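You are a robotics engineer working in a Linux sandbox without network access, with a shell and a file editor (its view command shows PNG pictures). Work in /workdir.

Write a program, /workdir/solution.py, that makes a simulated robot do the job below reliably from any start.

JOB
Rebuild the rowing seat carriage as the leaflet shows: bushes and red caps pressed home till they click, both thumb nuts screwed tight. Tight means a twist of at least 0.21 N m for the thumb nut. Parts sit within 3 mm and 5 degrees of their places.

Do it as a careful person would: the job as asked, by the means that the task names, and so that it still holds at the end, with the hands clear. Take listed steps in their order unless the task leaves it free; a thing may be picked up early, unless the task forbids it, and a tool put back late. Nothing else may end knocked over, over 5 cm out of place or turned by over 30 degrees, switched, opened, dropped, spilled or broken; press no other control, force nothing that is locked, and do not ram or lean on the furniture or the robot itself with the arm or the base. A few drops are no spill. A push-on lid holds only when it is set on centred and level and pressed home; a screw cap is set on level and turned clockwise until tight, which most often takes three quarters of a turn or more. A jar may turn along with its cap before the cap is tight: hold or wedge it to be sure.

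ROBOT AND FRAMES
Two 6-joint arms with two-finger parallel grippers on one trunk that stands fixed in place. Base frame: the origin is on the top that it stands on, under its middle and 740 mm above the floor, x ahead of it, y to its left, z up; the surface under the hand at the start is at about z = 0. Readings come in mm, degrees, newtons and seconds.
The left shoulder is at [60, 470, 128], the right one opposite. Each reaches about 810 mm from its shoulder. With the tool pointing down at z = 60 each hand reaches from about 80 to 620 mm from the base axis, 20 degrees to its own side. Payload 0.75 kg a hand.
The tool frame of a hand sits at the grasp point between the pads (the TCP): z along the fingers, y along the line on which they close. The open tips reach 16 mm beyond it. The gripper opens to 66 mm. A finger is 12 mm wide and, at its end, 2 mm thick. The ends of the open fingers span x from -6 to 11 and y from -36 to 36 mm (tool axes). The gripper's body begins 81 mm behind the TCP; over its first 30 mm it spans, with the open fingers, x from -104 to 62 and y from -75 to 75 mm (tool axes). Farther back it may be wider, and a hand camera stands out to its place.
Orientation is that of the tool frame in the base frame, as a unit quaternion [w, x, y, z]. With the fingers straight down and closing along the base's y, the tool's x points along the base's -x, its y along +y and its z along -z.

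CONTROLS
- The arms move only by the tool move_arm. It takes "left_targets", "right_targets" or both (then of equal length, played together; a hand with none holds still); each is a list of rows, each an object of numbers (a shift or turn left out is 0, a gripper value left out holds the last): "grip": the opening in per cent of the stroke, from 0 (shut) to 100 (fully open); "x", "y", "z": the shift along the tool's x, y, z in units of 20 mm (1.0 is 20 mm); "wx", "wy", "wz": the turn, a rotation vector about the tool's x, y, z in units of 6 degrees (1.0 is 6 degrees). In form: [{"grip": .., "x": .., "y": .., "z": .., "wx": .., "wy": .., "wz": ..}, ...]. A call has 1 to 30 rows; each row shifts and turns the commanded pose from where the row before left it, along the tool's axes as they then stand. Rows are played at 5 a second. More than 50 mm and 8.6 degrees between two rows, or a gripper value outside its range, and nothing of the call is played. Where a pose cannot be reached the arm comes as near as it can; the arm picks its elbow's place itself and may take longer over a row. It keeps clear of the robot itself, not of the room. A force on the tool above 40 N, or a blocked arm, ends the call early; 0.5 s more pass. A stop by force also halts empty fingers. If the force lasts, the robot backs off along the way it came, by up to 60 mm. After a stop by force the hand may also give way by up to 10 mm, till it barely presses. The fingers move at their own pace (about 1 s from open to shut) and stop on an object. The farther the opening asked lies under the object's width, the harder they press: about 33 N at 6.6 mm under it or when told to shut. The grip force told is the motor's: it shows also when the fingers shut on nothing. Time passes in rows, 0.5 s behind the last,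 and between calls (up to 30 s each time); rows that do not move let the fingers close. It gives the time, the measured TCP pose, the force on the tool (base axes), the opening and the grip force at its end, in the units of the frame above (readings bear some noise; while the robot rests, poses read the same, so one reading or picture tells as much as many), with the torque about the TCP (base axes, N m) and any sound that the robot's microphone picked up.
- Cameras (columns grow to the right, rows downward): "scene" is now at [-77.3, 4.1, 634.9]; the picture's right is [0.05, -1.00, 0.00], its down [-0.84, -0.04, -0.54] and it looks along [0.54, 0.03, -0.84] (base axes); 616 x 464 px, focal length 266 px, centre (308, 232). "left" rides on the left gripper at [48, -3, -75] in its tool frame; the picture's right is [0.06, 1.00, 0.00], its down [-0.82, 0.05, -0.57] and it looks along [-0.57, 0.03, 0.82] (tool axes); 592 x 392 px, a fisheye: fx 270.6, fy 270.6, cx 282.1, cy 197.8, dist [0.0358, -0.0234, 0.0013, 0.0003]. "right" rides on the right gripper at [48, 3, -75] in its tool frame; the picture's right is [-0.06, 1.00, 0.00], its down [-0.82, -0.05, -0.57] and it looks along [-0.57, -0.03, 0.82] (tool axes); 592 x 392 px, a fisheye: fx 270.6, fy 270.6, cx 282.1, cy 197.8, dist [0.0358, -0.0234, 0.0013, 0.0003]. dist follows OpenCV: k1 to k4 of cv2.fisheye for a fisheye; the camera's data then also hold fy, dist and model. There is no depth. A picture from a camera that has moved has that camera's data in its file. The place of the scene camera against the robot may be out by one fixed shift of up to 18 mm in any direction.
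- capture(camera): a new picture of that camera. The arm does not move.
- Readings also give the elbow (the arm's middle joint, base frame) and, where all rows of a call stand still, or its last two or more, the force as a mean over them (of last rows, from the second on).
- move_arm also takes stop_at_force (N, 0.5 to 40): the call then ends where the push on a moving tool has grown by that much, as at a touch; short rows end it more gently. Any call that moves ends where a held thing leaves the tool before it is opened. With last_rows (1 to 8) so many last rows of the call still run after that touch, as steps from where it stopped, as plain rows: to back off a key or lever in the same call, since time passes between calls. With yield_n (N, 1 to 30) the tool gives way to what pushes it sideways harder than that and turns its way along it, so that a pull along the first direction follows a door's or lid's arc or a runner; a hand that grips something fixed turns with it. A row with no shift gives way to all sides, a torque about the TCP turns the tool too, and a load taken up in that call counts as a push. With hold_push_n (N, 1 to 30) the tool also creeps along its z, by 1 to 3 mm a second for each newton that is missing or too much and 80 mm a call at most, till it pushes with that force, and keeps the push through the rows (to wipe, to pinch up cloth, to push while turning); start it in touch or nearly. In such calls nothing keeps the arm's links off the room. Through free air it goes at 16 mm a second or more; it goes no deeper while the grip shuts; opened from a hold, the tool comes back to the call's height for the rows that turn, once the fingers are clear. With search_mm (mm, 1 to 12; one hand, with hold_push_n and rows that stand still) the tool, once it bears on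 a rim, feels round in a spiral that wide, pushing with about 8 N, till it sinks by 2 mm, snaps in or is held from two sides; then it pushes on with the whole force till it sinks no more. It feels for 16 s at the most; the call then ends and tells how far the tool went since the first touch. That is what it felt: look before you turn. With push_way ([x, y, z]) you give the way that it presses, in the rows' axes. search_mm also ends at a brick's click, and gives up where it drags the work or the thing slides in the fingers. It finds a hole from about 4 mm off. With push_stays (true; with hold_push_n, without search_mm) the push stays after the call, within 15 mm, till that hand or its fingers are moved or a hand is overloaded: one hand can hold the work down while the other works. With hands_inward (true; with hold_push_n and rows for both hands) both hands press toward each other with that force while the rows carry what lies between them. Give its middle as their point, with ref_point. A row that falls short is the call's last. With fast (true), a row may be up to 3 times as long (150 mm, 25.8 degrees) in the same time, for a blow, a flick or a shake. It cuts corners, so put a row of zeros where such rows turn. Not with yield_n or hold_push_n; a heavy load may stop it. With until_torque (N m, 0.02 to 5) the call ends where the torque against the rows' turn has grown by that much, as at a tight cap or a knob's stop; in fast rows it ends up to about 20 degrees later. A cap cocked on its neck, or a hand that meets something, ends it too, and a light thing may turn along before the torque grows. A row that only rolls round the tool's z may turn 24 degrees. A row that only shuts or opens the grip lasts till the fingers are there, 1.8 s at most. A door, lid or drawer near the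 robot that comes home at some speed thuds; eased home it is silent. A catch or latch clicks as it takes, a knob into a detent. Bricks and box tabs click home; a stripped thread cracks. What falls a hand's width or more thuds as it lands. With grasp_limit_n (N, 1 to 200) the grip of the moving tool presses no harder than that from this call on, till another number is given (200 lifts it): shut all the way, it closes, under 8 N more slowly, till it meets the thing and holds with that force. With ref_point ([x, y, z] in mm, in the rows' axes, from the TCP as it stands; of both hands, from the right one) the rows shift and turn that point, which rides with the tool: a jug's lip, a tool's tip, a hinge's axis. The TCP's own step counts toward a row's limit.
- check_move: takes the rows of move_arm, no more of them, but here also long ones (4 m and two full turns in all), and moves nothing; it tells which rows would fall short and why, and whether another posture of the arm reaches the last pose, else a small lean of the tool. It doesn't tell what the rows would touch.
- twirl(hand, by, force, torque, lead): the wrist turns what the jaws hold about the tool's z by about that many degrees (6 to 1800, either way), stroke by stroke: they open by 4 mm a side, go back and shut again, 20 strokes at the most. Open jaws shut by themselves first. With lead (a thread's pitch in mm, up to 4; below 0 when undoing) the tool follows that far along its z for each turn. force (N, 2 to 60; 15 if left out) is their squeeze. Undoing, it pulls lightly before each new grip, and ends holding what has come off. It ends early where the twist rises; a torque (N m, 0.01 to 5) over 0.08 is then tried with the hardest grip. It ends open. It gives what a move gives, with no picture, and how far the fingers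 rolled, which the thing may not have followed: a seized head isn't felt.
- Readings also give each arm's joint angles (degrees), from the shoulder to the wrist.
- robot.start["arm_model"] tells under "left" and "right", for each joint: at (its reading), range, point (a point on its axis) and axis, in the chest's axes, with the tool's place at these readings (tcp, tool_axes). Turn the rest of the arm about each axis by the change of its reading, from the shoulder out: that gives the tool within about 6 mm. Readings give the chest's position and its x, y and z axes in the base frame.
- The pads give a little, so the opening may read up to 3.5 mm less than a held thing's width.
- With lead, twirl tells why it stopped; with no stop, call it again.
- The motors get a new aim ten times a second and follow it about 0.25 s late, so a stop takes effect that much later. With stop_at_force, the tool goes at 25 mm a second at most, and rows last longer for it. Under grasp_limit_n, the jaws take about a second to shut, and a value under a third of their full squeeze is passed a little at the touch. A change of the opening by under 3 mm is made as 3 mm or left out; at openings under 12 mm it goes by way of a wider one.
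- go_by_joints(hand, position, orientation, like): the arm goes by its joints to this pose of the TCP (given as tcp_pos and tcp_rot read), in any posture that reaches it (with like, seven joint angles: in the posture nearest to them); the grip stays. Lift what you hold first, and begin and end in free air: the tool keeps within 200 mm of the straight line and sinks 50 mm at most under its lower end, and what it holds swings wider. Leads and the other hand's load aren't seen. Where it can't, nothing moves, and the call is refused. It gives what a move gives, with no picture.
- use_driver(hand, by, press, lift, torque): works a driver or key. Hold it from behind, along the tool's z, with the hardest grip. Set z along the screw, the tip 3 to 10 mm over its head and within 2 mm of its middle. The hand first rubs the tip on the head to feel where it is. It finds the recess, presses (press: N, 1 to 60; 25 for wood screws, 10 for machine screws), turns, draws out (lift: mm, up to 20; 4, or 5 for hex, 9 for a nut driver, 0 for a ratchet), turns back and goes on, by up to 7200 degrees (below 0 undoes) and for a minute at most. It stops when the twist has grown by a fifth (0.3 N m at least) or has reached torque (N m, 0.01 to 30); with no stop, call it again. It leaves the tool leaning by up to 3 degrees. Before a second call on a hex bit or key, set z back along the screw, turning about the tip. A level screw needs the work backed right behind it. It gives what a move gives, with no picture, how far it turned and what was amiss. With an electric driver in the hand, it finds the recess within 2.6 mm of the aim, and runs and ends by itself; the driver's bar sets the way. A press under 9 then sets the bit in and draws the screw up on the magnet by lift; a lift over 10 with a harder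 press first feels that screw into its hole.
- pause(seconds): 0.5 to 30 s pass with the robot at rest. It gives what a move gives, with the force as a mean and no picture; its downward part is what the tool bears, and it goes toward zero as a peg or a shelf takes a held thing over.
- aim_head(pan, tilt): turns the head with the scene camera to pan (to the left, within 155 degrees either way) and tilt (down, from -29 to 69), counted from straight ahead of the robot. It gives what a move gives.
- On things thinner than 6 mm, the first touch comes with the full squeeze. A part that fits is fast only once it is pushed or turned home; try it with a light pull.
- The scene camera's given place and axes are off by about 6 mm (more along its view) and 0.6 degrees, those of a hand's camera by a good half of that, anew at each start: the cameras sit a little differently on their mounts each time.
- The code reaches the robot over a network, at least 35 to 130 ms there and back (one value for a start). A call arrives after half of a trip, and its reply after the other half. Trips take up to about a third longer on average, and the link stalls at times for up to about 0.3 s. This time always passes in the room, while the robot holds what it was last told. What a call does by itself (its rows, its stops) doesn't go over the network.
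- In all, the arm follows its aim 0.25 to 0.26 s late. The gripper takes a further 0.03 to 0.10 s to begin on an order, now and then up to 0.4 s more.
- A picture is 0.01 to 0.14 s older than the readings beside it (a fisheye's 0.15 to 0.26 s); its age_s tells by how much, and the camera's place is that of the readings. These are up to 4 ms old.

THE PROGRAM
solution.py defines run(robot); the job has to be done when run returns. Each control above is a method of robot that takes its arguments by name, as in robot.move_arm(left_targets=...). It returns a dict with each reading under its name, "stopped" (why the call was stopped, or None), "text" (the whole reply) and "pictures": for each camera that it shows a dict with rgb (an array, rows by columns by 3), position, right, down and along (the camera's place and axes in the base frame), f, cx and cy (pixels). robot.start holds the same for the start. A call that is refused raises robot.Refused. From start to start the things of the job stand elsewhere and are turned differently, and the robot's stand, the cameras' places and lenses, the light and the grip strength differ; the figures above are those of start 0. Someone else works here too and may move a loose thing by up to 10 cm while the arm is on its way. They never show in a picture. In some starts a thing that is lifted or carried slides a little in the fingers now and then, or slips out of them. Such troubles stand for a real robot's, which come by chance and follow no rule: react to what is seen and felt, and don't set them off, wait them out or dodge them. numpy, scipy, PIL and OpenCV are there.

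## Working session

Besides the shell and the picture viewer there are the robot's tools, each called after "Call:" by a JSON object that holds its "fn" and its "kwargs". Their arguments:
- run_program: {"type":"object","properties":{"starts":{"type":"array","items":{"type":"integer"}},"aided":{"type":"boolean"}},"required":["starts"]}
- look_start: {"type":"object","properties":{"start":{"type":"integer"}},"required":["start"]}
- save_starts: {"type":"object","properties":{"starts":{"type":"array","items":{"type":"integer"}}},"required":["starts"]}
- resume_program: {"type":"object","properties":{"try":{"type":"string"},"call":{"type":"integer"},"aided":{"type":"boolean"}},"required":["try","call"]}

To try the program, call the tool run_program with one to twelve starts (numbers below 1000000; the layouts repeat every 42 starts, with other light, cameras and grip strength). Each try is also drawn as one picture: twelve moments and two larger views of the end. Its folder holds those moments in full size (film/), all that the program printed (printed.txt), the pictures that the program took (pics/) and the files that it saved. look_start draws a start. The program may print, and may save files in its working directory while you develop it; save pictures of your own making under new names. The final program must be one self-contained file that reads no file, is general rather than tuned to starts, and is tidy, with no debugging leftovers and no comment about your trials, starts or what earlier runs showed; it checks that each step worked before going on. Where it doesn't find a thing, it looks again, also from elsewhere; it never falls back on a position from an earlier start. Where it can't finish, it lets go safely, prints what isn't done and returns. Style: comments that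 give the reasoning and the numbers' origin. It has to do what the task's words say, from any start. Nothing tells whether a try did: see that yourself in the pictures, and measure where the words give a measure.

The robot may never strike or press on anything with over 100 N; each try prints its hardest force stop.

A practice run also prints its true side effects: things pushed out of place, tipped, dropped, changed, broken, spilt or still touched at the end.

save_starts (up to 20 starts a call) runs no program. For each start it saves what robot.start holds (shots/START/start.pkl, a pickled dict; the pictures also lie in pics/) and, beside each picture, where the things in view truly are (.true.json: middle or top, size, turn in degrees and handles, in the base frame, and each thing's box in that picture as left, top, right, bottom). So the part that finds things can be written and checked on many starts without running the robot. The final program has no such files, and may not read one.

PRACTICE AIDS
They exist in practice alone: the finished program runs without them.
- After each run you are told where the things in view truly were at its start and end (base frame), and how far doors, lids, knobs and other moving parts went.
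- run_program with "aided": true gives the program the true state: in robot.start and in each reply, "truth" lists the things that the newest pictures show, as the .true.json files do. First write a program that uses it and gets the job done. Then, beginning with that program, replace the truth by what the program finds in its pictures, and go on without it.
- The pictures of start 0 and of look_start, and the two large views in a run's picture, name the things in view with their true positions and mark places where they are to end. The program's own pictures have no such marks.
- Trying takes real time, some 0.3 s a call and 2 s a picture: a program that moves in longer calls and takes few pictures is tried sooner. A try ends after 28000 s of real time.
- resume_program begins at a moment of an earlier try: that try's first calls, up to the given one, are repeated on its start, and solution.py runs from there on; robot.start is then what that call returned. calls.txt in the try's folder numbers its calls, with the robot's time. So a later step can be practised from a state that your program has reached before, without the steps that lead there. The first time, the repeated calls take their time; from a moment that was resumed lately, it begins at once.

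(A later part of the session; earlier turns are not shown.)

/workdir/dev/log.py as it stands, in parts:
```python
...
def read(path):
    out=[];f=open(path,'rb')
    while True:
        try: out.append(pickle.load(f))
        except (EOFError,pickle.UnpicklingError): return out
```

```bash
cd /workdir && cat src/50_room.py src/60_hand.py
```

```text
# ------------------------------------------------------------------ what stands where

class Part:
    """A part, its pose, how well it matched, and whether a hand's camera has just seen it."""

    def __init__(self, kind, place, score=1.0, close=False):
        self.kind, self.place, self.score, self.close = kind, place, score, close

    @property
    def middle(self):
        return carry(self.place, Z * self.kind.height / 2)


def box_distance(points, low, high):
    beyond = np.maximum(low - points, points - high)
    return length(np.maximum(beyond, 0)) + np.minimum(beyond.max(-1), 0)


def post_distance(points, radius, height):
    beyond = np.stack([length(points[..., :2]) - radius, np.maximum(points[..., 2] - height, -points[..., 2])], -1)
    return length(np.maximum(beyond, 0)) + np.minimum(beyond.max(-1), 0)


def box_corners(low, high):
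    return np.array(np.meshgrid(*zip(low, high))).reshape(3, -1).T


class Room:
    """The loose parts, the work so far, and a map of how high anything else on the table may be."""

    LEVEL = 5.0
    CEILING = 300.0

    def __init__(self, belief):
        self.belief = belief
        self.fitted = []        # Parts, in the frame's axes
        self.clear()

    def clear(self):
        self.loose = []         # Parts, in the base's axes
        self.plate = None       # the side plate's pose while it is not in the hand
        self.heights = np.full(GROUND.shape[:2], self.CEILING)
        self.field = None

    def boxes(self):
        found = [(self.belief.frame(), np.r_[-TRAY_HALF, 0], np.r_[TRAY_HALF, DECK])]
        return found + [(self.plate, *box) for box in PLATE_BOXES if self.plate is not None]

    def posts(self, skip=None):
        """Pose, radius and height of the pins and parts, but for one loose part or one pin with its stack."""
        frame = self.belief.frame()
        posts = [(pose([pin.x, pin.y, 0]), pin.radius, pin.top) for pin in AXLES + THIN_PINS]
        posts += [(part.place, part.kind.radius, part.kind.height) for part in self.fitted]
        return ([(frame @ place, *size) for place, *size in posts
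                 if not isinstance(skip, Pin) or length(place[:2, 3] - skip[:2]) > 1]
                + [(part.place, part.kind.radius, part.kind.height) for part in self.loose if part is not skip])

    def silhouettes(self, view, boxes=True):
        """For each thing that has a model, pixels whose hull it fills."""
        shapes = [carry(place, box_corners(low, high)) for place, low, high in self.boxes() if boxes]
        shapes += [carry(place, np.vstack([radius * spokes(10), radius * spokes(10) + height * Z]))
                   for place, radius, height in self.posts()]
        return [view.project((points[:, None] + points) / 2).reshape(-1, 2) for points in shapes
                if (carry(invert(view.pose), points)[:, 2] > 0).all()]

    def carve(self, view, doubt, reach=np.inf):
        """Lower the map wherever this view sees the table through the air above a cell.

        doubt is how far, in pixels, the view's aim may be off.
        """
        table = (cv2.GaussianBlur(view.table, (0, 0), 0.8) > 0.4).astype(np.uint8)
        if self.field is None:
            self.clear_beyond_table(view, table)
        # What has a model of its own is not mapped.
        for pixels in self.silhouettes(view):
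            hull = cv2.convexHull(pixels.astype(np.int32))
            cv2.fillConvexPoly(table, hull, 1)
            cv2.polylines(table, [hull], True, 1, 2 * doubt + 4)
        table = cv2.morphologyEx(table, cv2.MORPH_CLOSE, np.ones((3, 3)))
        table = cv2.erode(table * view.usable, cv2.getStructuringElement(cv2.MORPH_ELLIPSE, (2 * doubt + 1,) * 2))
        cells = np.nonzero((self.heights > 0) & (length(GROUND - view.pose[:3, 3]) < reach))
        points, heights = GROUND[cells], self.heights[cells]
        for level in np.arange(0, min(self.CEILING, view.pose[2, 3] - 20), self.LEVEL):
            open_cells = np.flatnonzero(heights > level)
            if len(open_cells):
                heights[open_cells[sample(table, view.project(points[open_cells] + Z * level)) > 0.5]] = level
        self.heights[cells] = heights
        if self.field is None:
            self.lean_leaflet()
        layers = [np.full(self.heights.shape, 99, np.float32)]
        for level in np.arange(0, self.CEILING + 1, self.LEVEL):
            free = (self.heights <= level).astype(np.uint8)
            outside, inside = (np.minimum(cv2.distanceTransform(mask, cv2.DIST_L2, 3), 25) for mask in (free, 1 - free))
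            aside = CELL * (outside - inside)
            layers.append(np.minimum(np.clip(aside, -20, 99), np.maximum(layers[-1], -self.LEVEL) + self.LEVEL))
        self.field = np.array(layers[1:])

    def clear_beyond_table(self, view, table):
        """The floor and the wall are no obstacles, though they do not look like the table."""
        top = cv2.morphologyEx((sample(table, view.project(GROUND)) > 0).astype(np.uint8), cv2.MORPH_OPEN, np.ones((7, 7)))
        cv2.fillConvexPoly(top, cv2.convexHull(cv2.findNonZero(top)), 1)
        self.top = cv2.erode(top, np.ones((11, 11)), borderValue=1) > 0
        self.heights[~self.top] = 0

    def lean_leaflet(self):
        """The leaflet behind the frame leans back by 30 degrees, which no view from the front can show."""
        tall = (self.heights > 100) & (GROUND[..., 0] > self.belief.frame()[0, 3] + TRAY_HALF[0])
        tall &= abs(GROUND[..., 1] - self.belief.frame()[1, 3]) < 250
        self.heights[tall] = np.minimum(self.heights, 5 + 2 * CELL * np.cumsum(tall, 0))[tall]

    def clearance(self, points, skip=None):
        """Distance of each point from everything but the table, up to 40 mm."""
        cells = np.clip(((points[..., :2] - CORNER) / CELL).round().astype(int), 0, np.array(GROUND.shape[:2]) - 1)
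        levels = np.clip(points[..., 2] // self.LEVEL, 0, len(self.field) - 1).astype(int)
        least = np.minimum(self.field[levels, cells[..., 0], cells[..., 1]] + np.maximum(points[..., 2] - self.CEILING, 0), 40)
        low, high = points.reshape(-1, 3).min(0), points.reshape(-1, 3).max(0)
        for place, *corners in self.boxes():
            least = np.minimum(least, box_distance(carry(invert(place), points), *corners))
        for place, radius, height in self.posts(skip):
            if box_distance(place[:3, 3], low, high) < 40 + radius + height:
                least = np.minimum(least, post_distance(carry(invert(place), points), radius, height))
        return least

    def notice(self, view, reach=np.inf):
        """Bring the list of loose parts up to date with what this view shows."""
        eye, frame = view.pose[:3, 3], invert(self.belief.frame())
        ground = GROUND[length(GROUND - eye) < reach]
        ground = ground[(abs(carry(frame, ground)[:, :2]) > TRAY_HALF - 4).any(1)]
        found = sorted((Part(kind, pose(place), score, length(place - eye) < 230)
                        for kind in KINDS for score, place in spot(view, kind, ground)), key=lambda part: -part.score)
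        for part in self.loose:
            part.close = False
        seen = []
        for part in found:
            if all(length(part.middle[:2] - other.middle[:2]) > part.kind.radius + other.kind.radius for other in seen):
                seen.append(part)

        def still_possible(part):
            if any(length(part.middle[:2] - other.middle[:2]) < (30 if part.kind is other.kind else 18) for other in seen):
                return False
            around = part.middle + (part.kind.radius + 12) * spokes(8)
            return length(part.middle - eye) > reach - 30 or sample(view.usable, view.project(around)).min() < 0.5

        # There are two parts of each kind; any further match is something else.
        known = sorted(seen + [part for part in self.loose if still_possible(part)], key=lambda part: -part.score)
        self.loose = [part for kind in KINDS for part in [part for part in known if part.kind is kind][:self.spare(kind)]]

    def spare(self, kind):
        return 2 - sum(part.kind is kind for part in self.fitted)


PLATE_BOXES = [(np.array([-59.0, -95, 0]), np.array([59.0, 95, 3])), (np.array([56.0, -95, 0]), np.array([59.0, 95, 22]))]


# ------------------------------------------------------------------ handling

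class Hand(Arm):
    """An arm that keeps clear of the room while it looks, takes and puts down."""

    MARGIN = 18.0       # kept from everything on the way; fast moves stray by about 10 mm
    TOUCH = 8.0         # the force that tells a touch from the joints' friction

    def __init__(self, robot, hand, room):
        super().__init__(robot, hand, room.belief)
        self.room = room
        self.load = None        # the Part in the fingers, in the tool's axes
        # High over its own side of the table, out of the way of the scene camera and the other arm.
        self.home = self.chain.angles(pose(self.chain.shoulder * [1, 1, 0] + [170, 0, 330], leaning(0)))

    def shape(self, opening):
        points = gripper_points(round(opening))
        return points if self.load is None else np.vstack([points, carry(self.load.place, self.load.kind.hull)])

    def gap(self, angles, points, floor=0.0):
        """How near these tool points, or the forearm's underside, come to anything."""
        elbow, wrist, _ = self.chain.links(angles)
        points = np.vstack([carry(self.tool(angles), points), np.linspace(wrist, elbow, 10) - 35 * Z])
        return min(self.room.clearance(points).min(), points[:, 2].min() - floor)

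    def nearest(self, tool):
        """The joint readings for a true pose, or for the nearest one that is within reach."""
        read = tool @ invert(self.tool(self.chain.angles(tool))) @ self.chain.pose(self.chain.angles(tool))
        return np.clip(self.solve(shifted(tool, self.chain.drawn_in(read))), self.chain.low, self.chain.high)

    def route(self, goal, points):
        """Stations on the way to these joint readings: up, across as low as is safe, and down."""
        far = max(length(self.tool(goal)[:3, 3] - self.tool()[:3, 3]) / 22, abs(goal - self.angles).max() / 9)
        times = np.linspace(0, 1, int(far) + 3)
        tools = [self.tool(self.angles + t * (goal - self.angles)) for t in times]
        # On a long way the empty hand passes over the tallest part, since any of them may have been moved.
        floor = SEAT_ROLLER.height if self.load is None and len(times) > 6 else 0
        for pull in (0, 70, 140, 210):
            ground = [shifted(tool, pull * min(4 * t, 4 - 4 * t, 1) * unit((self.chain.shoulder - tool[:3, 3]) * [1, 1, 0]))
                      for t, tool in zip(times, tools)]
            lifts = [next((lift for lift in range(0, 300, 15)
                           if self.gap(self.nearest(shifted(tool, lift * Z)), points, floor) >= self.MARGIN), None)
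                     for tool in ground[1:-1]]
            if None not in lifts:
                break
        else:
            raise Trouble("no free way for the arm")
        # Each height is reached a station early and left a station late, and the way never dips in between.
        lifts = np.array([0, 0, *lifts, 0, 0])
        lifts = np.maximum.reduce([lifts[:-2], lifts[1:-1], lifts[2:]])
        lifts = np.minimum(np.maximum.accumulate(lifts), np.maximum.accumulate(lifts[::-1])[::-1])
        way = [(tools[0], lifts[0] / 2), *zip(ground, lifts), (tools[-1], lifts[-1] / 2)]
        return [self.nearest(shifted(tool, lift * Z)) for tool, lift in way] + [goal]

    def travel(self, goal, opening=None):
        """Go to these joint readings through free air."""
        if abs(goal - self.angles).max() < 1 and opening is None:
            return
        points = self.shape(self.width if opening is None else max(opening, self.width))
        if not self.sure and self.gap(self.angles, points) > 8:
            self.jump(self.angles)
        if not self.swing(self.route(goal, points), opening=opening):
            raise Trouble(self.reading["stopped"])

    def rest(self):
        self.travel(self.home)

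    def settle(self, goal, tolerance=1.0):
        """Go straight to a near pose, and again while the joints stick short of it."""
        for _ in range(3):
            if not self.slide(goal, pace=8):
                raise Trouble(self.reading["stopped"])
            miss = step_to(goal, self.tool())
            say("   settle", miss)  #DEV
            if length(miss[:2]) < tolerance:
                break

    def reach(self, goal, force=TOUCH, pace=5.0):
        """Go straight toward a pose until something is touched. Gives the way left to go along the tool."""
        self.slide(goal, pace=pace, free=False, stop_at_force=force)
        say("   reach", step_to(goal, self.tool()), self.reading[self.hand + "_force"], (self.reading["stopped"] or "")[11:60], [l for l in self.reading["text"].splitlines() if "sound" in l or "click" in l])  #DEV
        return (goal[:3, 3] - self.tool()[:3, 3]) @ goal[:3, 2]

    def grip(self, opening):
        self.play([{"grip": float(np.clip(100 * opening / STROKE, 0, 100))}])

    def holds(self, kind):
        """Whether the opening suits this kind of part; pads give, and a part is taken below its lips."""
        return -6 < self.width - 2 * kind.radius < 2

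    def withdraw(self, distance):
        """Back off along the fingers, or straight up with a load."""
        tool = self.tool()
        goal = self.nearest(shifted(tool, distance * (-tool[:3, 2] if self.load is None else Z)))
        if not self.slide(self.tool(goal)):
            raise Trouble(self.reading["stopped"])

    def awkwardness(self, tool, points, skip=None, back=(0, 15, 40)):
        """A cost for working at this pose, from the joints' limits and the room left round the gripper."""
        line = [shifted(tool, -distance * tool[:3, 2]) for distance in back]
        angles = [self.solve(line[0], 1), self.solve(line[-1], 1)]
        slack = min(map(self.chain.slack, angles))
        if slack < 1:
            return np.inf
        gap = self.room.clearance(np.array([carry(place, points) for place in line]), skip).min()
        roll = abs(angles[0][5]) / 300 + abs(angles[0][5] - self.angles[5]) / 500
        return 2 * ramp(slack, 14, 0) ** 2 + roll + (max(12 - gap, 0) / 5) ** 2

    # -------------------------------------------------------------- looking

    def look(self):
        """A picture in which the held part, too, is marked as hiding the room."""
        view = self.picture()
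        if self.load is not None:
            self.see_load(view)
            view.cover(view.pixels(carry(invert(self.mount()) @ self.load.place, self.load.kind.hull)))
        return view

    def see_load(self, view):
        """Learn how the part sits in the fingers; it can slide along them and turn about their closing line."""
        load = self.load
        if not self.holds(load.kind):
            raise Trouble(f"the {load.kind.name} has slipped")
        place, fit = fit_part(view, self.mount(), load.kind, load.place, [2.5, 0.4, 2.5, 0.6, 4, 8 * bool(load.kind.flutes)])
        say("   load", load.kind.name, fit.share, fit.count, place[:3, 3], place[:3, 2] * 57.3, self.width)  #DEV
        if fit.share > 0.45:
            load.place = place

    def see_frame(self, view):
        """Refine the belief from the frame's outline. True if it was seen."""
        belief = self.belief
        grey = greyness(view)
        for pixels in self.room.silhouettes(view, boxes=False):
            view.cover(pixels, 2)

        def place_of(state):
            return invert(self.camera(state)) @ belief.frame(state)

        start = search_edges(view, DECK_EDGES, place_of, belief.mean, belief.cov, grey)
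        fit = max((fit_edges(view, lambda _: DECK_EDGES, place_of, belief.mean, belief.cov, (4, 2.5, 1.5), to_wood, state)
                   for state in (start, belief.mean)), key=lambda fit: fit.share)
        before = invert(belief.frame()) @ self.tool()  #DEV
        if fit.share > 0.55:
            belief.mean, belief.cov = fit.state, fit.cov
        say("   frame", self.hand, fit.share, fit.count, step_to(invert(belief.frame()) @ self.tool(), before))  #DEV
        return fit.share > 0.55

    def look_at(self, point, axes, distance, opening=STROKE):
        """Take a picture with the tool aimed at a point, from this far off or as near as is safe."""
        points = self.shape(opening)
        for back in np.arange(distance, distance + 250, 15):
            angles = self.nearest(pose(point - back * axes[:, 2], axes))
            if self.gap(angles, points) >= self.MARGIN:
                self.travel(angles, opening)
                return self.look()
        raise Trouble("no room to look from")

    def get_bearings(self):
        """Look at the frame from several postures, which shows the errors of the joints."""
        seen = 0
        for yaw, tilt in ((0, 0), (-45, 10), (45, 25)):
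            middle = carry(self.belief.frame(), DECK * Z)
            for more in range(0, 45, 5):
                axes, distance = leaning(heading(middle - self.chain.shoulder) + yaw, tilt + more), 150 + more
                if self.chain.slack(self.solve(pose(middle - distance * axes[:, 2], axes))) > 3:
                    break
            self.belief.loosen("frame", [0.2, 0.2, 0.1])
            seen += self.see_frame(self.look_at(middle, axes, distance))
        if seen < 2:
            raise Trouble(f"the {self.hand} hand's camera does not find the frame")

    # -------------------------------------------------------------- taking and putting down

    @staticmethod
    def grasp(part, yaw, tilt):
        """The tool pose that takes a standing part, with the pads' middle on its axis."""
        kind, lean = part.kind, np.radians(abs(tilt))
        if kind.flutes:
            yaw -= (yaw - heading(part.place[:3, 0]) + 22.5) % 45 - 22.5
        # A tilted fingertip's lower corner lies 5 mm off its middle.
        depth = min((kind.height - kind.hold) / 2, 5)
        height = kind.hold + depth * np.cos(lean) + 5 * np.sin(lean)
        axes = leaning(yaw, tilt)
        return pose(part.place[:3, 3] + height * Z - axes @ [0 if kind.flutes else PAD_X, 0, TIP - depth], axes)

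    def best_grasp(self, part, limit=np.inf):
        """Cost, yaw and tilt of the least awkward grasp, if it costs less than the limit."""
        points, best = gripper_points(2 * part.kind.radius + 12), (limit, None, None)
        toward = heading(part.middle - self.chain.shoulder)
        for tilt in (0, 12, -12, 24, -24, 35, -35, 45):
            # A tilted grasp has to be followed by a second, upright one.
            cost = 3 * bool(tilt) + abs(tilt) / 20
            for yaw in toward + np.arange(-165, 166, 15) if cost < best[0] else []:
                total = cost + self.awkwardness(self.grasp(part, yaw, tilt), points, part)
                if total < best[0]:
                    best = total, yaw, tilt
        return best

    def take(self, part, tool):
        """Close the fingers on a part from a pose close above it, and lift it."""
        self.settle(shifted(tool, -(part.kind.height - part.kind.hold + 6) * tool[:3, 2]), 2)
        if self.reach(tool) > 5:
            self.withdraw(40)
            raise Trouble(f"the fingers met something above the {part.kind.name}")
        self.grip(0)
        say("   grip", self.width, self.reading[self.hand + "_grip_force"], self.reading[self.hand + "_force"])  #DEV
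        if not self.holds(part.kind):
            self.grip(2 * part.kind.radius + 12)
            self.withdraw(40)
            raise Trouble(f"the fingers missed the {part.kind.name}")
        self.room.loose.remove(part)
        self.load = Part(part.kind, invert(self.tool()) @ part.place)
        self.load.place[1, 3] = 0
        self.withdraw(25)

    def standing(self, foot, yaw):
        """The tool pose, with this heading, in which the held part stands upright on the point foot."""
        axes = leaning(yaw)
        axis = axes @ self.load.place[:3, 2]
        axes = turn(unit(np.cross(axis, Z)) * np.degrees(np.arccos(np.clip(axis[2], -1, 1)))) @ axes
        return pose(foot - axes @ self.load.place[:3, 3], axes)

    def let_go(self, distance):
        opening = self.width + 11
        self.load = None
        self.grip(opening)
        self.withdraw(distance)

    def put_down(self, foot, yaw):
        kind = self.load.kind
        self.travel(self.solve(self.standing(foot + 25 * Z, yaw)))
        self.look()
        self.reach(self.standing(foot - 8 * Z, yaw), 5)
        self.room.loose.append(Part(kind, pose((self.tool() @ self.load.place)[:3, 3] * [1, 1, 0]), 2))
        self.let_go(kind.height - kind.hold + 25)
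```

```bash
cd /workdir && cat src/70_job.py dev/x3.py; cat dev/log.py dev/replay.py dev/pics.py dev/ed.py dev/shape.py dev/truth.py
```

```text
# ------------------------------------------------------------------ the job

class Job:
    def __init__(self, robot):
        self.robot, self.belief = robot, Belief()
        self.room = Room(self.belief)
        self.left, self.right = self.hands = [Hand(robot, hand, self.room) for hand in ("left", "right")]

    def scene(self):
        view = View(self.robot.capture(camera="scene")["pictures"]["scene"])
        view.stated = view.pose
        view.pose = nudge(view.stated, self.belief.mean[self.belief.at["scene"]])
        return view

    def survey(self):
        """Find the frame and the parts, and learn the errors of both arms."""
        belief, room = self.belief, self.room
        for hand in self.hands:
            hand.find_fingers(self.robot.start["pictures"][hand.hand])
            hand.jump(hand.home)
        self.robot.aim_head(pan=0, tilt=60)
        view = self.scene()
        belief.mean[belief.at["frame"]] = spot_frame(view)

        def place_of(state):
            return invert(nudge(view.stated, state[belief.at["scene"]])) @ belief.frame(state)

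        start = search_edges(view, DECK_EDGES, place_of, belief.mean, belief.cov, greyness(view), (4, 3, 2))
        fit = fit_edges(view, lambda _: DECK_EDGES, place_of, belief.mean, belief.cov, (3, 2, 1.5), to_wood, start)
        say("scene frame", fit.share, fit.state[:9])  #DEV
        belief.mean, belief.cov = fit.state, fit.cov
        for hands in (self.hands, []):
            view.pose = nudge(view.stated, belief.mean[belief.at["scene"]])
            room.clear()
            room.notice(view)
            room.carve(view, 3)
            for hand in hands:
                hand.get_bearings()
                hand.rest()
        say("belief", belief.mean[:9])  #DEV
        say("loose", *[f"{p.kind.name} {p.middle[:2]} {p.score:.2f};" for p in room.loose])  #DEV

    def candidate(self, kind):
        """The part of this kind that is easiest to take, the hand for it, and the grasp's yaw and tilt."""
        best = 60, None
        for hand in (self.right, self.left):
            for part in [part for part in self.room.loose if part.kind is kind]:
                # The left hand has to pass the part on; a poor match may be no part at all.
                extra = 3 * (hand is self.left) + 10 * max(0.6 - part.score, 0) - 6 * part.close
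                cost, *grasp = hand.best_grasp(part, best[0] - extra)
                if grasp[0] is not None:
                    best = cost + extra, part, hand, *grasp
        if best[1] is None:
            raise Trouble(f"no {kind.name} in sight and reach")
        say("candidate", kind.name, best[0], best[2].hand, best[1].middle, best[1].score, *best[3:])  #DEV
        return best[1:]

    def use(self, hand):
        """Only one arm is over the table at a time."""
        for other in self.hands:
            if other is not hand:
                other.rest()

    def pick(self, kind):
        """Look at a part from ever closer and take it. Gives the hand that holds it."""
        room = self.room
        for _ in range(5):
            part, hand, yaw, tilt = self.candidate(kind)
            tool = hand.grasp(part, yaw, tilt)
            self.use(hand)
            if not part.close:
                view = hand.look_at(tool[:3, 3], tool[:3, :3], 80 - kind.hold)
                room.notice(view, 300)
                room.carve(view, 3, 330)
                continue
            view = hand.look_at(tool[:3, 3], tool[:3, :3], kind.height - kind.hold + 25, 2 * kind.radius + 12)
            place, fit = fit_part(view, view.pose, kind, part.place, [4, 4, 2, 0.3, 0.3, 10 * bool(kind.flutes)])
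            say("   near", fit.share, fit.count, step_to(place, part.place))  #DEV
            part.close = False
            if fit.share > 0.45:
                part.place = place
                hand.take(part, hand.grasp(part, yaw, tilt))
                return hand
        raise Trouble(f"could not get a clear look at a {kind.name}")

    def hand_over(self, hand):
        """Stand the held part where the right hand can take it from straight above."""
        spots = GROUND[::5, ::5].reshape(-1, 3)
        spots = spots[(length(spots - self.right.chain.shoulder) < 570) & (length(spots - hand.chain.shoulder) < 700)]
        spots = spots[self.room.top[tuple(((spots[:, :2] - CORNER) // CELL).astype(int).T)]]
        room = self.room.clearance(spots[:, None] + 15 * spokes(6) + 5 * Z).min(1)
        way = length(spots - hand.tool()[:3, 3]) + length(spots - self.belief.frame()[:3, 3])
        points, best = gripper_points(round(hand.width + 11)), (np.inf, None, None)
        for index in np.argsort(way + 20 * (40 - room))[:40]:
            toward = heading(spots[index] - hand.chain.shoulder)
            cost, yaw = min((hand.awkwardness(hand.standing(spots[index], yaw), points), yaw)
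                            for yaw in toward + np.arange(-150, 151, 30))
            cost += (40 - room[index]) / 8
            more, *grasp = self.right.best_grasp(Part(hand.load.kind, pose(spots[index])), min(best[0] - cost, 3))
            if grasp[0] is not None:
                best = cost + more, spots[index], yaw
            if best[0] < 1.2:
                break
        if best[1] is None:
            raise Trouble("no free place to put a part down")
        say("hand over", *best)  #DEV
        hand.put_down(*best[1:])

    def fetch(self, kind):
        """Get a part of this kind into the right hand, held from straight above."""
        for _ in range(3):
            hand = self.pick(kind)
            hand.look()
            if hand is self.right and hand.load.place[2, 2] < -np.cos(np.radians(8)):
                return
            self.hand_over(hand)
        raise Trouble(f"could not bring a {kind.name} within reach")

    def on_pin(self, pin, height):
        return carry(self.belief.frame(), [pin.x, pin.y, height])

    def aim(self, pin, seat):
        """Bring the held part to just above a pin. Gives the tool's heading."""
        hand = self.right
        points = gripper_points(round(hand.width + 11))
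        # The camera looks along the heading, so it sees most of the frame when that points to its middle.
        inward = heading(self.belief.frame()[:3, 3] - self.on_pin(pin, 0))
        _, yaw = min((hand.awkwardness(hand.standing(self.on_pin(pin, seat), yaw), points, pin, (0, 25, pin.top - seat + 20))
                      + abs(wrap(yaw - inward)) / 150, yaw) for yaw in range(0, 360, 15))
        hand.travel(hand.solve(hand.standing(self.on_pin(pin, pin.top + 22), yaw)))
        self.belief.loosen("frame", [0.5, 0.5, 0.3])
        if not hand.see_frame(hand.look()):
            raise Trouble("the frame is not where it was")
        hand.settle(hand.standing(self.on_pin(pin, pin.top + 4), yaw))
        return yaw

    def thread(self, pin, seat):
        """Lower the held part over a pin until its underside is at the height seat, and let go."""
        hand, kind = self.right, self.right.load.kind
        yaw = self.aim(pin, seat)
        for _ in range(3):
            left = hand.reach(hand.standing(self.on_pin(pin, seat - 1), yaw), 14)
            if left < (5 if kind is not BUSH else 15):
                break
            hand.play([{}] * 3, hold_push_n=8, search_mm=4)
            say("   search", hand.reading["stopped"], [l for l in hand.reading["text"].splitlines() if "first touch" in l or "sound" in l])  #DEV
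        else:
            raise Trouble(f"the {kind.name} does not go over the pin")
        self.room.fitted.append(Part(kind, pose([pin.x, pin.y, seat])))
        hand.let_go(pin.top + 22 - seat - kind.hold)
        view = hand.look()
        place, fit = fit_part(view, view.pose, kind, pose(self.on_pin(pin, seat)), [1, 1, 5, 0.3, 0.3, 0])
        say("   check", fit.share, fit.count, place[:3, 3] - self.on_pin(pin, seat))  #DEV
        return yaw

    def press(self, pin, top, opening, yaw):
        """Press with the fingertips on a part whose top is to end at this height."""
        hand = self.right
        axes = leaning(yaw)

        def tips_at(height):
            return pose(self.on_pin(pin, height) - axes @ [PAD_X, 0, TIP], axes)

        hand.grip(opening)
        hand.settle(tips_at(pin.top + 3))
        hand.reach(tips_at(top - 14), 38)
        say("   press", [l for l in hand.reading["text"].splitlines() if "sound" in l or "click" in l], [k for k in hand.reading if k[:4] not in ("left", "righ")])  #DEV
        hand.withdraw(pin.top + 25 - top)
def tell(h,tag): say(tag,h.reading['stopped'],[l for l in h.reading['text'].splitlines() if not l.startswith(('left','right_','chest','head','time'))],h.reading['right_torque'],h.width,(invert(h.belief.frame())@h.tool())[:3,3])
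def run(robot):
    robot=logged(robot); job=Job(robot); h=job.right
    try:
        job.survey()
        v=job.scene(); P=spot_plate(v,(length(GROUND-h.chain.shoulder)<640)&(abs(carry(invert(job.belief.frame()),GROUND)[...,:2])>TRAY_HALF+10).any(-1))
        for yaw,tilt,d in((0,0,200),(90,0,130),(-90,0,130),(0,25,130)):
            w=h.look_at(P[:3,3],leaning(heading(P[:3,3]-h.chain.shoulder)+yaw,tilt),d); keep('plate',w,place=P); job.room.carve(w,3,330)
        for kind,pins,seat in((RING,AXLES[:1],28),(SEAT_ROLLER,AXLES[:1],36),(BUSH,AXLES[:1],74),(GUIDE_ROLLER,THIN_PINS[:1],28),(SLEEVE,THIN_PINS[:1],50)):
            for pin in pins:
                job.fetch(kind); yaw=job.thread(pin,seat)
                if kind is BUSH: job.press(pin,90,17,yaw); keep('pressed',h.look())
        pin=THIN_PINS[1]; job.fetch(CAP); yaw=job.aim(pin,93)
        h.reach(h.standing(job.on_pin(pin,78),yaw),38); tell(h,'cap'); h.let_go(30); keep('cap',h.look())
        pin=AXLES[1]; job.fetch(NUT); yaw=job.aim(pin,93)
        h.reach(h.standing(job.on_pin(pin,90),yaw),8); tell(h,'nut')
        for _ in range(3):
            h.note(robot.twirl(hand='right',by=1080,force=15,torque=.35,lead=1.25)); tell(h,'twirl')
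            if h.reading['stopped']: break
        h.command,h.sure=read_pose(h.reading,'right'),False
        h.let_go(35); keep('nut',h.look())
        h.rest()
    except Exception:
        say(traceback.format_exc()); print('failed')
import pickle,time
class Log:
    """Records every call and reply of a practice run."""
    def __init__(s,robot):
        s.r=robot; s.start=robot.start; s.Refused=robot.Refused; s.f=open('log.pkl','wb'); pickle.dump(('start',{},robot.start),s.f)
        s.n=0; s.t=0; s.pics=0; s.truth=None
    def __getattr__(s,n):
        f=getattr(s.r,n)
        def g(**k):
            try: r=f(**k)
            except s.Refused as e:
                s.n+=1; pickle.dump((n,k,{'refused':str(e)}),s.f); raise
            s.n+=1; s.t=r.get('time_s',s.t); s.pics+=n=='capture'; s.truth=r.get('truth')
            pickle.dump((n,k,r),s.f); s.f.flush(); return r
        return g
def read(path):
    out=[];f=open(path,'rb')
    while True:
        try: out.append(pickle.load(f))
        except (EOFError,pickle.UnpicklingError): return out
import sys; sys.path.insert(0,'/workdir/dev')
from S import *; from log import read
np.set_printoptions(precision=2,suppress=True,linewidth=200)
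def jac(ch,q):
    return np.array([step_to(ch.pose(q+d),ch.pose(q)) for d in .01*np.eye(6)]).T/.01
def torques(ch,q,r,h):
    J=jac(ch,q); return (J[:3].T@np.array(r[h+'_force'])/1000+np.radians(J[3:]).T@np.array(r[h+'_torque']))*57.296
def commands(L,h):
    """yield (index, name, args, reply, list of commanded poses)"""
    cmd=None
    for i,(n,k,r) in enumerate(L):
        path=[]
        if n=='go_by_joints' and k['hand']==h:
            w,x,y,z=k['orientation']; cmd=pose(k['position'],Rotation.from_quat([x,y,z,w]).as_matrix()); path=[cmd]
        elif n=='move_arm' and h+'_targets' in k and cmd is not None:
            for row in k[h+'_targets']:
                cmd=cmd@pose([20*row.get(a,0) for a in 'xyz'],turn([6*row.get(a,0) for a in('wx','wy','wz')])); path.append(cmd)
        if path: yield i,n,k,r,path
def crop(v,pix,size=360,gam=1,pts=(),pad=8):
    lo,hi=pix.min(0),pix.max(0); c=np.round((lo+hi)/2); s=int((hi-lo).max()/2+pad)
    im=cv2.getRectSubPix(v.rgb,(2*s+1,2*s+1),tuple(map(float,c)))
    im=cv2.resize((255*(im[:,:,::-1]/255.)**gam).astype(np.uint8),(size,size),interpolation=cv2.INTER_CUBIC); k=size/(2*s+1)
    for u in pts: cv2.circle(im,tuple((((u-c+s+.5)*k-.5)*16).astype(int)),14,(0,255,0),-1,cv2.LINE_AA,4)
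    return im[::-1,::-1].copy() if v.dist is not None else im
def hand_view(L,i,arms):
    """view of capture i with the given arms' beliefs"""
    h=L[i][1]['camera']; a=arms[h]; r=[x[2] for x in L[:i] if h+'_tcp_pos' in x[2]][-1]; a.note(r)
    class R:
        def capture(s,camera): return L[i][2]
    a.robot=R(); return a.picture()
def new_arms(L):
    class R: start=L[0][2]
    b=Belief(); arms={h:Arm(R,h,b) for h in('left','right')}
    for h,a in arms.items(): a.find_fingers(R.start['pictures'][h])
    return arms
class End(BaseException): pass
class Replay:
    """Gives the logged replies in order."""
    class Refused(Exception): pass
    def __init__(s,run,stop=10**9):
        import glob
        s.L=read(glob.glob(f'/workdir/runs/{run}/log.pkl')[0]); s.start=s.L[0][2]; s.n=0; s.stop=stop
    def __getattr__(s,n):
        def g(**k):
            s.n+=1
            if s.n>=len(s.L) or s.n>s.stop or s.L[s.n][0]!=n: s.n-=1; s.asked=n,k; raise End()
            if 'refused' in s.L[s.n][2]: raise s.Refused(s.L[s.n][2]['refused'])
            return s.L[s.n][2]
        return g
def heightmap(room,marks=()):
    im=cv2.applyColorMap(np.clip(room.heights*255/300,0,255).astype(np.uint8),cv2.COLORMAP_TURBO); im=cv2.resize(im,None,fx=3,fy=3,interpolation=0)
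    px=lambda p:tuple((((np.array(p[:2])-CORNER)/CELL+.5)*3)[::-1].astype(int).tolist())
    for pl,r,h in room.posts(): cv2.circle(im,px(pl[:3,3]),int(r*3/CELL),(255,255,255),1)
    for p in marks: cv2.circle(im,px(p),2,(0,255,0),-1)
    return im[::-1,::-1].copy()
import sys,cv2,glob,numpy as np
from mont import mont
from log import read
ims=[]
for spec in sys.argv[3:]:
    run,ns=spec.split(':'); L=read(f'/workdir/runs/{run}/log.pkl')
    for n in ns.split(','):
        (c,p),=L[int(n)][2]['pictures'].items(); i=p['rgb'][:,:,::-1].copy()
        if c!='scene': i=i[::-1,::-1].copy()
        cv2.putText(i,run+' '+n,(3,14),0,.5,(0,255,255),1); ims.append(i)
mont(ims,int(sys.argv[1]),'/workdir/tmp/a.png',float(sys.argv[2]))
def sub(f,a,b):
    f='/workdir/src/'+f if '/' not in f else f
    s=open(f).read(); assert s.count(a)==1,(f,a,s.count(a)); open(f,'w').write(s.replace(a,b))
def between(f,a,b,new):
    f='/workdir/src/'+f if '/' not in f else f
    s=open(f).read(); i=s.index(a); j=s.index(b,i) if b else len(s); open(f,'w').write(s[:i]+new+s[j:])
from replay import *
from mont import mont
def calibrate(make,p0,psd,items,rounds=(6,4,3,2,2,1.5),zsd=1.0,draw=8):
    """items: (view, eye, place, spread). Joint Gauss-Newton on shape parameters and poses."""
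    p=np.array(p0,float); places=[it[2] for it in items]; P=len(p)
    for span in rounds:
        k=make(p); H=np.zeros((P+6*len(items),)*2); g=np.zeros(len(H)); H[:P,:P]=np.diag(1/np.square(psd)); g[:P]=(p0-p)/np.square(psd)
        ks=[make(p+.02*d) for d in np.eye(P)]; shares=[]
        for i,(v,eye,pl0,sd) in enumerate(items):
            c=invert(eye)@places[i]; e=k.edges(c); px,nm=outline(v,c,e); off,seen,clear=find_edges(v,px,nm,span,any_change)
            allp=np.vstack([k.rims.reshape(-1,3),k.mesh.reshape(-1,3)]); idx=length(e.points[:,None]-allp).argmin(1)
            J=[((v.pixels(carry(c,e.points+(np.vstack([kk.rims.reshape(-1,3),kk.mesh.reshape(-1,3)])-allp)[idx]))-px)*nm).sum(1)/.02 for kk in ks]
            Jp=[((v.pixels(carry(invert(eye)@nudge(places[i],d),e.points))-px)*nm).sum(1)/.02 for d in .02*np.eye(6)]
            A=np.zeros((len(px),len(H))); A[:,:P]=np.array(J).T; s=slice(P+6*i,P+6*i+6); A[:,s]=np.array(Jp).T
            w=clear/(1+(off/(.5*span))**2)**2*.3/.3**2; H+=A.T@(A*w[:,None]); g+=A.T@(w*off)
            pr=1/(np.square(sd)+1e-6); H[s,s]+=np.diag(pr); g[s]+=pr*step_to(pl0,places[i]); shares.append((clear&(abs(off)<.8)).sum()/max(seen.sum(),1))
        d=np.linalg.solve(H,g); p+=d[:P]; places=[nudge(pl,d[P+6*i:P+6*i+6]) for i,pl in enumerate(places)]
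    print('params',p,'sd',np.sqrt(np.diag(np.linalg.inv(H))[:P]),'shares',np.array(shares),'dz',np.array([a[2,3]-it[2][2,3] for a,it in zip(places,items)]))
    k=make(p); ims=[]
    for (v,eye,_,_),pl in list(zip(items,places))[:draw]:
        c=invert(eye)@pl; px=v.pixels(carry(c,k.edges(c).points)); ims.append(crop(v,px,360,.7,px))
    return ims
import json,pickle,numpy as np
def truth(s):
    out=[]
    for c in ['scene','left','right']:
        for t in json.load(open(f'/workdir/shots/{s}/pics/000_{c}.true.json'))['things']:
            if not any(o['name']==t['name'] and o.get('centre')==t.get('centre') for o in out): out.append(t)
    return out
def start(s): return pickle.load(open(f'/workdir/shots/{s}/start.pkl','rb'))
if __name__=='__main__':
    import collections
    for s in range(44):
        T=truth(s); d=start(s)
        f=[t for t in T if t['name']=='carriage frame']; p=[t for t in T if t['name']=='side plate']
        print(s,len(T),'F',[(t['centre'],t['yaw'],t['size']) for t in f],'P',[(t['centre'],t['yaw'],t['tilt'],t['foot_top_z']) for t in p], d['left_tcp_pos'],d['right_tcp_pos'])
    print(collections.Counter((t['name'],tuple(t['size']),t['tilt'],tuple(t['foot_top_z'])) for s in range(44) for t in truth(s) if t['name']!='side plate'))
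```

View /workdir/start0/pics/000_scene.png

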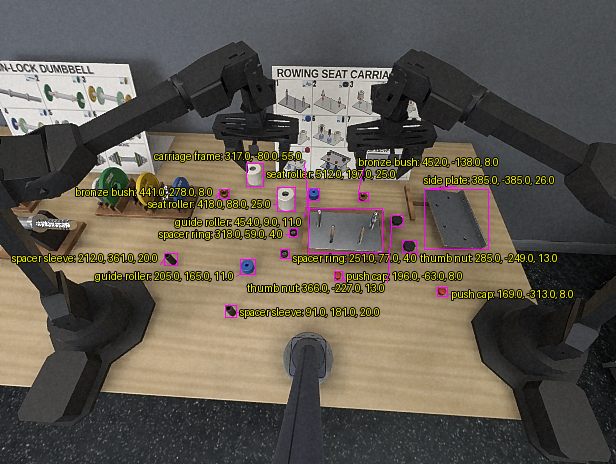

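```bash
cd /workdir && ls runs runs/015_start0 && head -40 runs/015_start0/notes.txt && python3 - <<'E'
import pickle,sys
sys.path.insert(0,'dev')
from log import read
for s in (0,3,7):
    K=read(f'runs/015_start{s}/kept.pkl')
    print(s,[(k['n']) for k in K if k['tag']=='plate'])
E
python3 dev/truth.py | cut -c1-200 | head -45
```

```text
runs:
002_start1
005_start0
006_start0
007_start0
008_start0
008_start2
008_start3
008_start6
009_start0
010_start0
010_start2
010_start3
010_start6
011_start0
011_start1
012_start0
013_start0
013_start2
014_start0
014_start2
015_start0
015_start3
015_start7

runs/015_start0:
calls.txt
film
film.png
kept.pkl
log.pkl
notes.txt
pics
printed.txt
solution.py
[4 p1 t5] scene frame 0.95 [314.9 -73.5  -0.3   0.8  -0.2  -6.8   0.1   0.3  -0. ]
[6 p2 t12]    frame left 1.00 109 [-1.5  5.7  2.7 -0.7 -0.4 -0.4]
[8 p3 t15]    frame left 0.98 90 [-0.9 -0.2 -1.1  0.2 -0.2 -0. ]
[10 p4 t20]    frame left 1.00 135 [-0.4  0.2  0.6 -0.2 -0.2 -0.4]
[13 p5 t29]    frame right 1.00 99 [ 2.3 -1.8  1.5 -1.7 -2.1  4.1]
[15 p6 t32]    frame right 1.00 131 [-0.8  0.8 -0.2  0.  -0.1 -0. ]
[17 p7 t38]    frame right 1.00 92 [ 0.2 -0.9 -0.6 -0.2 -0.1 -0.1]
[18 p7 t42] belief [316.1 -81.5  -0.2   1.7  -5.7  -7.2  -0.1   0.3  -0.1]
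[18 p7 t42] loose spacer ring [251.2  76.8] 0.98; spacer ring [318.5  57.5] 0.98; seat roller [420.8  87.2] 0.90; seat roller [514.5 196. ] 0.90; bronze bush [444.  277.5] 0.97; bronze bush [ 452.8 -141.5] 0.94; guide roller [206.2 164.8] 0.94; guide roller [456.8   6.5] 0.90; spacer sleeve [213.5 362.2] 1.00; spacer sleeve [ 91.2 182.2] 0.98; thumb nut [ 283.2 -251.2] 0.98; thumb nut [ 364.8 -229.5] 0.97; push cap [ 167.2 -316. ] 0.99; push cap [196. -64.] 0.97;
[27 p12 t62] candidate spacer ring 0.47 right [251.2  76.8   4. ] 0.98 70.70 0
[29 p13 t67] candidate spacer ring -5.69 right [249.5  76.    4. ] 1.00 70.84 0
[31 p14 t69]    near 0.73 129 [ 0.2  0.1  0.  -0.  -0.   0. ]
[32 p14 t71]    settle [ 0.7  1.7  4.   0.6 -0.4 -0.1]
[33 p14 t72]    reach [ 1.7  1.8 -1.4  0.6 -0.3  0.2] [-1.6, -6.1, -0.9] row 4 (right hand): the force on the tool changed []
[34 p14 t74]    grip 20.80 32.50 [1.8, 4.2, 1.7]
[36 p15 t75]    load spacer ring 0.94 102 [ 2.2 -0.1 18.3] [  0.4   0.2 -57.3] 20.80
[39 p16 t82]    load spacer ring 0.85 102 [ 2.2 -0.1 18.2] [  0.1   0.3 -57.3] 20.80
[39 p16 t82]    frame right 1.00 68 [ 0.6  1.9 -0.  -0.1 -0.1  0.1]
[40 p16 t84]    settle [ 1.1  1.2  4.6  0.6 -0.3 -0.2]
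[41 p16 t85]    settle [-0.7 -1.  -0.9 -0.   0.1 -0.1]
[42 p16 t86]    settle [ 0.3  0.1  0.1  0.3 -0.1 -0.1]
[43 p16 t91]    reach [-0.  -0.9 -2.4  0.2 -0.1  0.1] [-0.2, -0.4, 9.7]  []
[46 p17 t94]    check 0.58 128 [ 0.1 -0.2 -0.4]
[46 p17 t94] candidate seat roller 3.00 left [420.8  87.2  24.9] 0.90 -46.68 0
[49 p18 t105] candidate seat roller -3.00 left [417.8  84.   24.9] 0.89 -47.16 0
[51 p19 t107]    near 0.90 137 [ 0.8 -0.  -2.  -0.  -0.1  0. ]
[52 p19 t109]    settle [ 2.3  1.2 -2.4  0.4  0.3  0.2]
[53 p19 t110]    settle [ 2.6 -0.4 -0.5  0.1 -0.   0.3]
[54 p19 t111]    settle [ 2.1 -1.8 -0.6 -0.2  0.   0.4]
[55 p19 t114]    reach [ 1.9 -0.7 -2.1  0.2  0.1  0.3] [-0.1, -1.7, 1.0]  []
[56 p19 t115]    grip 46.90 33.00 [0.2, -0.3, 4.0]
[58 p20 t117]    load seat roller 0.83 125 [ 1.1  0.1 44.9] [  0.1  -0.2 -57.3] 46.90
[58 p20 t117] hand over 0.02 [200.  60.   0.] -71.12
[60 p21 t120]    load seat roller 0.82 125 [ 1.   0.2 45.1] [ -0.1  -0.2 -57.3] 46.90
[61 p21 t122]    reach [ 1.3  0.3 -6.3 -0.   0.   0.1] [-0.2, 0.1, 0.1] row 8 (left hand): the force on the tool changed  []
[63 p21 t125] candidate seat roller 0.01 right [198.8  59.7  24.9] 2 75.30 0
[67 p22 t136] candidate seat roller -5.99 right [196.   60.   24.9] 0.80 75.59 0
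[69 p23 t138]    near 0.87 136 [ 1.3  0.7 -0.3  0.1 -0.1 -0. ]
[70 p23 t140]    settle [-0.6 -0.8  0.7 -0.2 -0.  -0. ]
[71 p23 t142]    reach [-1.1 -0.9  0.7  0.3  0.1 -0. ] [0.8, 1.1, 0.8]  []
0 [21, 23, 25, 27]
3 [21, 23, 25, 27]
7 [21, 23, 25, 27]
0 16 F [([317.0, -80.0, 55.0], -90.0, [190.0, 118.0, 98.0])] P [([385.0, -385.0, 26.0], -174.0, 13, [0.0, 53.0])] [334.2, 113.9, 232.9] [326.1, -131.8, 233.0]
1 16 F [] P [([416.0, -518.0, 22.0], 111.0, 6, [0.0, 44.0])] [349.9, 45.6, 231.8] [395.1, -471.3, 225.9]
2 16 F [([267.0, -80.0, 55.0], -90.0, [190.0, 118.0, 98.0])] P [([403.0, -436.0, 20.0], 19.0, 6, [0.0, 40.0])] [280.7, 67.9, 274.3] [276.0, -221.9, 328.8]
3 16 F [([317.0, -80.0, 55.0], -90.0, [190.0, 118.0, 98.0])] P [([430.0, -360.0, 25.0], 103.0, 0, [14.0, 36.0])] [322.5, 144.8, 266.1] [320.6, -146.2, 233.9]
4 16 F [([317.0, -80.0, 55.0], -90.0, [190.0, 118.0, 98.0])] P [([363.0, -373.0, 23.0], 85.0, 10, [0.0, 45.0])] [325.0, 138.1, 234.1] [269.6, -101.4, 284.1]
5 16 F [] P [([365.0, -420.0, 22.0], -67.0, 6, [0.0, 44.0])] [391.1, 320.0, 234.2] [281.9, -58.3, 280.3]
6 16 F [([317.0, -80.0, 55.0], -90.0, [190.0, 118.0, 98.0])] P [([243.0, -410.0, 11.0], -38.0, 0, [0.0, 22.0])] [329.1, 128.1, 233.5] [322.9, -141.0, 233.7]
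7 16 F [([317.0, -80.0, 55.0], -90.0, [190.0, 118.0, 98.0])] P [([289.0, -448.0, 19.0], -57.0, 7, [0.0, 37.0])] [330.6, 123.9, 233.7] [339.0, -95.1, 233.2]
8 16 F [([317.0, -80.0, 55.0], -90.0, [190.0, 118.0, 98.0])] P [([491.0, -429.0, 20.0], 23.0, 9, [0.0, 40.0])] [325.5, 136.6, 233.8] [327.3, -131.3, 257.8]
9 16 F [([317.0, -80.0, 55.0], -90.0, [190.0, 118.0, 98.0])] P [([299.0, -437.0, 19.0], -3.0, 5, [0.0, 38.0])] [271.7, 99.0, 278.6] [319.9, -147.3, 234.6]
10 16 F [([317.0, -130.0, 55.0], -90.0, [190.0, 118.0, 98.0])] P [([400.0, -451.0, 24.0], 105.0, 7, [0.0, 47.0])] [335.7, 108.9, 233.1] [313.5, -162.2, 234.0]
11 16 F [([267.0, -80.0, 55.0], -90.0, [190.0, 118.0, 98.0])] P [([326.0, -433.0, 20.0], -173.0, 7, [0.0, 39.0])] [358.7, 215.1, 233.9] [347.1, -55.0, 232.2]
12 16 F [([317.0, -80.0, 55.0], -90.0, [190.0, 118.0, 98.0])] P [([516.0, -389.0, 25.0], -173.0, 14, [0.0, 50.0])] [324.3, 140.7, 233.7] [307.0, -174.7, 234.3]
13 16 F [([317.0, -80.0, 55.0], -90.0, [190.0, 118.0, 98.0])] P [([377.0, -300.0, 24.0], -16.0, 7, [0.0, 48.0])] [335.8, 109.5, 266.6] [306.7, -175.6, 270.2]
14 16 F [([317.0, -80.0, 55.0], -90.0, [190.0, 118.0, 98.0])] P [([402.0, -334.0, 25.0], -32.0, 0, [14.0, 36.0])] [327.5, 133.8, 279.0] [355.6, -217.6, 233.8]
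15 16 F [([317.0, -130.0, 55.0], -90.0, [190.0, 118.0, 98.0])] P [([448.0, -487.0, 20.0], 30.0, 6, [0.0, 41.0])] [345.5, 70.9, 232.0] [338.0, -293.8, 274.8]
16 16 F [([267.0, -130.0, 55.0], -90.0, [190.0, 118.0, 98.0])] P [([356.0, -416.0, 24.0], 8.0, 6, [5.0, 42.0])] [287.9, 10.1, 231.8] [287.3, -207.6, 302.8]
17 16 F [([317.0, -80.0, 55.0], -90.0, [190.0, 118.0, 98.0])] P [([433.0, -353.0, 25.0], 95.0, 0, [14.0, 36.0])] [318.0, 153.2, 234.0] [345.6, -61.7, 231.7]
18 16 F [([317.0, -80.0, 55.0], -90.0, [190.0, 118.0, 98.0])] P [([442.0, -330.0, 25.0], -88.0, 0, [14.0, 36.0])] [317.2, 157.6, 281.9] [316.8, -154.9, 233.7]
19 16 F [([317.0, -80.0, 55.0], -90.0, [190.0, 118.0, 98.0])] P [([396.0, -281.0, 26.0], 20.0, 4, [9.0, 43.0])] [306.4, 176.4, 234.0] [334.5, -109.0, 233.1]
20 16 F [([317.0, -80.0, 55.0], -90.0, [190.0, 118.0, 98.0])] P [([426.0, -370.0, 24.0], 4.0, 7, [5.0, 43.0])] [280.0, 69.9, 279.8] [308.5, -172.1, 234.5]
21 16 F [([317.0, -80.0, 55.0], -90.0, [190.0, 118.0, 98.0])] P [([495.0, -409.0, 22.0], 164.0, 8, [0.0, 45.0])] [309.2, 171.2, 233.9] [337.0, -99.6, 233.2]
22 16 F [([317.0, -80.0, 55.0], -90.0, [190.0, 118.0, 98.0])] P [([451.0, -411.0, 21.0], 178.0, 10, [0.0, 43.0])] [287.6, 14.7, 232.0] [277.2, -220.9, 325.8]
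23 16 F [([217.0, -80.0, 55.0], -90.0, [190.0, 118.0, 98.0])] P [([332.0, -416.0, 22.0], -39.0, 6, [0.0, 44.0])] [340.0, 94.6, 233.3] [310.3, -167.6, 234.3]
24 16 F [([317.0, -80.0, 55.0], -90.0, [190.0, 118.0, 98.0])] P [([329.0, -381.0, 19.0], -111.0, 8, [0.0, 38.0])] [284.5, 51.5, 278.5] [353.3, -222.4, 234.6]
25 16 F [([267.0, -80.0, 55.0], -90.0, [190.0, 118.0, 98.0])] P [([435.0, -380.0, 25.0], -170.0, 0, [14.0, 36.0])] [301.3, 187.0, 276.1] [340.8, -84.7, 233.0]
26 16 F [([317.0, -80.0, 55.0], -90.0, [190.0, 118.0, 98.0])] P [([468.0, -370.0, 24.0], 5.0, 7, [5.0, 44.0])] [334.5, 114.7, 260.8] [319.4, -149.6, 234.0]
27 16 F [([317.0, -80.0, 55.0], -90.0, [190.0, 118.0, 98.0])] P [([444.0, -386.0, 25.0], 97.0, 0, [14.0, 36.0])] [347.5, 61.1, 232.3] [330.9, -256.2, 285.2]
28 16 F [([317.0, -80.0, 55.0], -90.0, [190.0, 118.0, 98.0])] P [([442.0, -330.0, 25.0], -88.0, 0, [14.0, 36.0])] [346.2, 68.0, 232.3] [296.1, -193.4, 269.9]
29 16 F [] P [([434.0, -414.0, 22.0], 142.0, 6, [0.0, 45.0])] [300.2, 470.1, 322.5] [275.6, -222.1, 328.2]
30 16 F [([317.0, -80.0, 55.0], -90.0, [190.0, 118.0, 98.0])] P [([464.0, -417.0, 21.0], -10.0, 8, [0.0, 42.0])] [341.3, 88.9, 232.9] [357.2, -216.2, 234.3]
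31 16 F [([317.0, -80.0, 55.0], -90.0, [190.0, 118.0, 98.0])] P [([365.0, -417.0, 22.0], -145.0, 6, [0.0, 44.0])] [323.8, 141.4, 259.3] [324.1, -139.1, 233.7]
32 16 F [([317.0, -80.0, 55.0], -90.0, [190.0, 118.0, 98.0])] P [([426.0, -319.0, 25.0], 85.0, 0, [14.0, 36.0])] [320.0, 150.0, 233.6] [344.2, -73.5, 232.6]
33 16 F [([217.0, -80.0, 55.0], -90.0, [190.0, 118.0, 98.0])] P [([382.0, -403.0, 23.0], 25.0, 8, [0.0, 47.0])] [293.7, 197.0, 287.5] [275.7, -81.8, 280.1]
34 16 F [([217.0, -80.0, 55.0], -90.0, [190.0, 118.0, 98.0])] P [([300.0, -429.0, 21.0], 72.0, 5, [0.0, 43.0])] [337.4, 102.9, 233.4] [313.5, -162.2, 234.6]
35 16 F [([317.0, -80.0, 55.0], -90.0, [190.0, 118.0, 98.0])] P [([382.0, -288.0, 25.0], -17.0, 0, [14.0, 36.0])] [346.0, 69.0, 232.6] [304.2, -179.3, 235.0]
36 16 F [([267.0, -130.0, 55.0], -90.0, [190.0, 118.0, 98.0])] P [([333.0, -406.0, 25.0], -114.0, 0, [14.0, 36.0])] [346.2, 65.6, 232.5] [304.0, -179.8, 262.0]
37 16 F [([317.0, -80.0, 55.0], -90.0, [190.0, 118.0, 98.0])] P [([393.0, -396.0, 24.0], -157.0, 8, [0.0, 48.0])] [337.6, 102.6, 233.2] [321.5, -144.0, 233.9]
38 16 F [([267.0, -80.0, 55.0], -90.0, [190.0, 118.0, 98.0])] P [([430.0, -411.0, 22.0], -93.0, 7, [0.0, 45.0])] [317.8, 154.6, 234.0] [329.4, -124.2, 264.8]
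39 16 F [([317.0, -80.0, 55.0], -90.0, [190.0, 118.0, 98.0])] P [([415.0, -446.0, 19.0], -12.0, 8, [0.0, 37.0])] [315.3, 160.9, 256.6] [328.7, -125.9, 233.6]
40 16 F [([317.0, -80.0, 55.0], -90.0, [190.0, 118.0, 98.0])] P [([359.0, -426.0, 20.0], 178.0, 8, [0.0, 39.0])] [335.4, 110.9, 270.3] [312.2, -162.8, 234.4]
41 16 F [([317.0, -80.0, 55.0], -90.0, [190.0, 118.0, 98.0])] P [([448.0, -446.0, 20.0], -47.0, 5, [-1.0, 41.0])] [310.3, 169.5, 276.0] [278.3, -72.2, 258.0]
42 16 F [([317.0, -80.0, 55.0], -90.0, [190.0, 118.0, 98.0])] P [([385.0, -385.0, 26.0], -174.0, 13, [0.0, 53.0])] [314.7, 161.5, 234.2] [333.7, -110.5, 232.7]
43 16 F [] P [([416.0, -518.0, 22.0], 111.0, 6, [0.0, 44.0])] [349.5, 48.1, 232.1] [394.6, -471.2, 226.2]
Counter({('seat roller', (46.0, 46.0, 50.0), 0, (0.0, 50.0)): 88, ('guide roller', (31.0, 31.0, 22.0), 0, (0.0, 22.0)): 88, ('spacer sleeve', (16.0, 16.0, 40.0), 0, (0.0, 40.0)): 88, ('bronze bush', (
```

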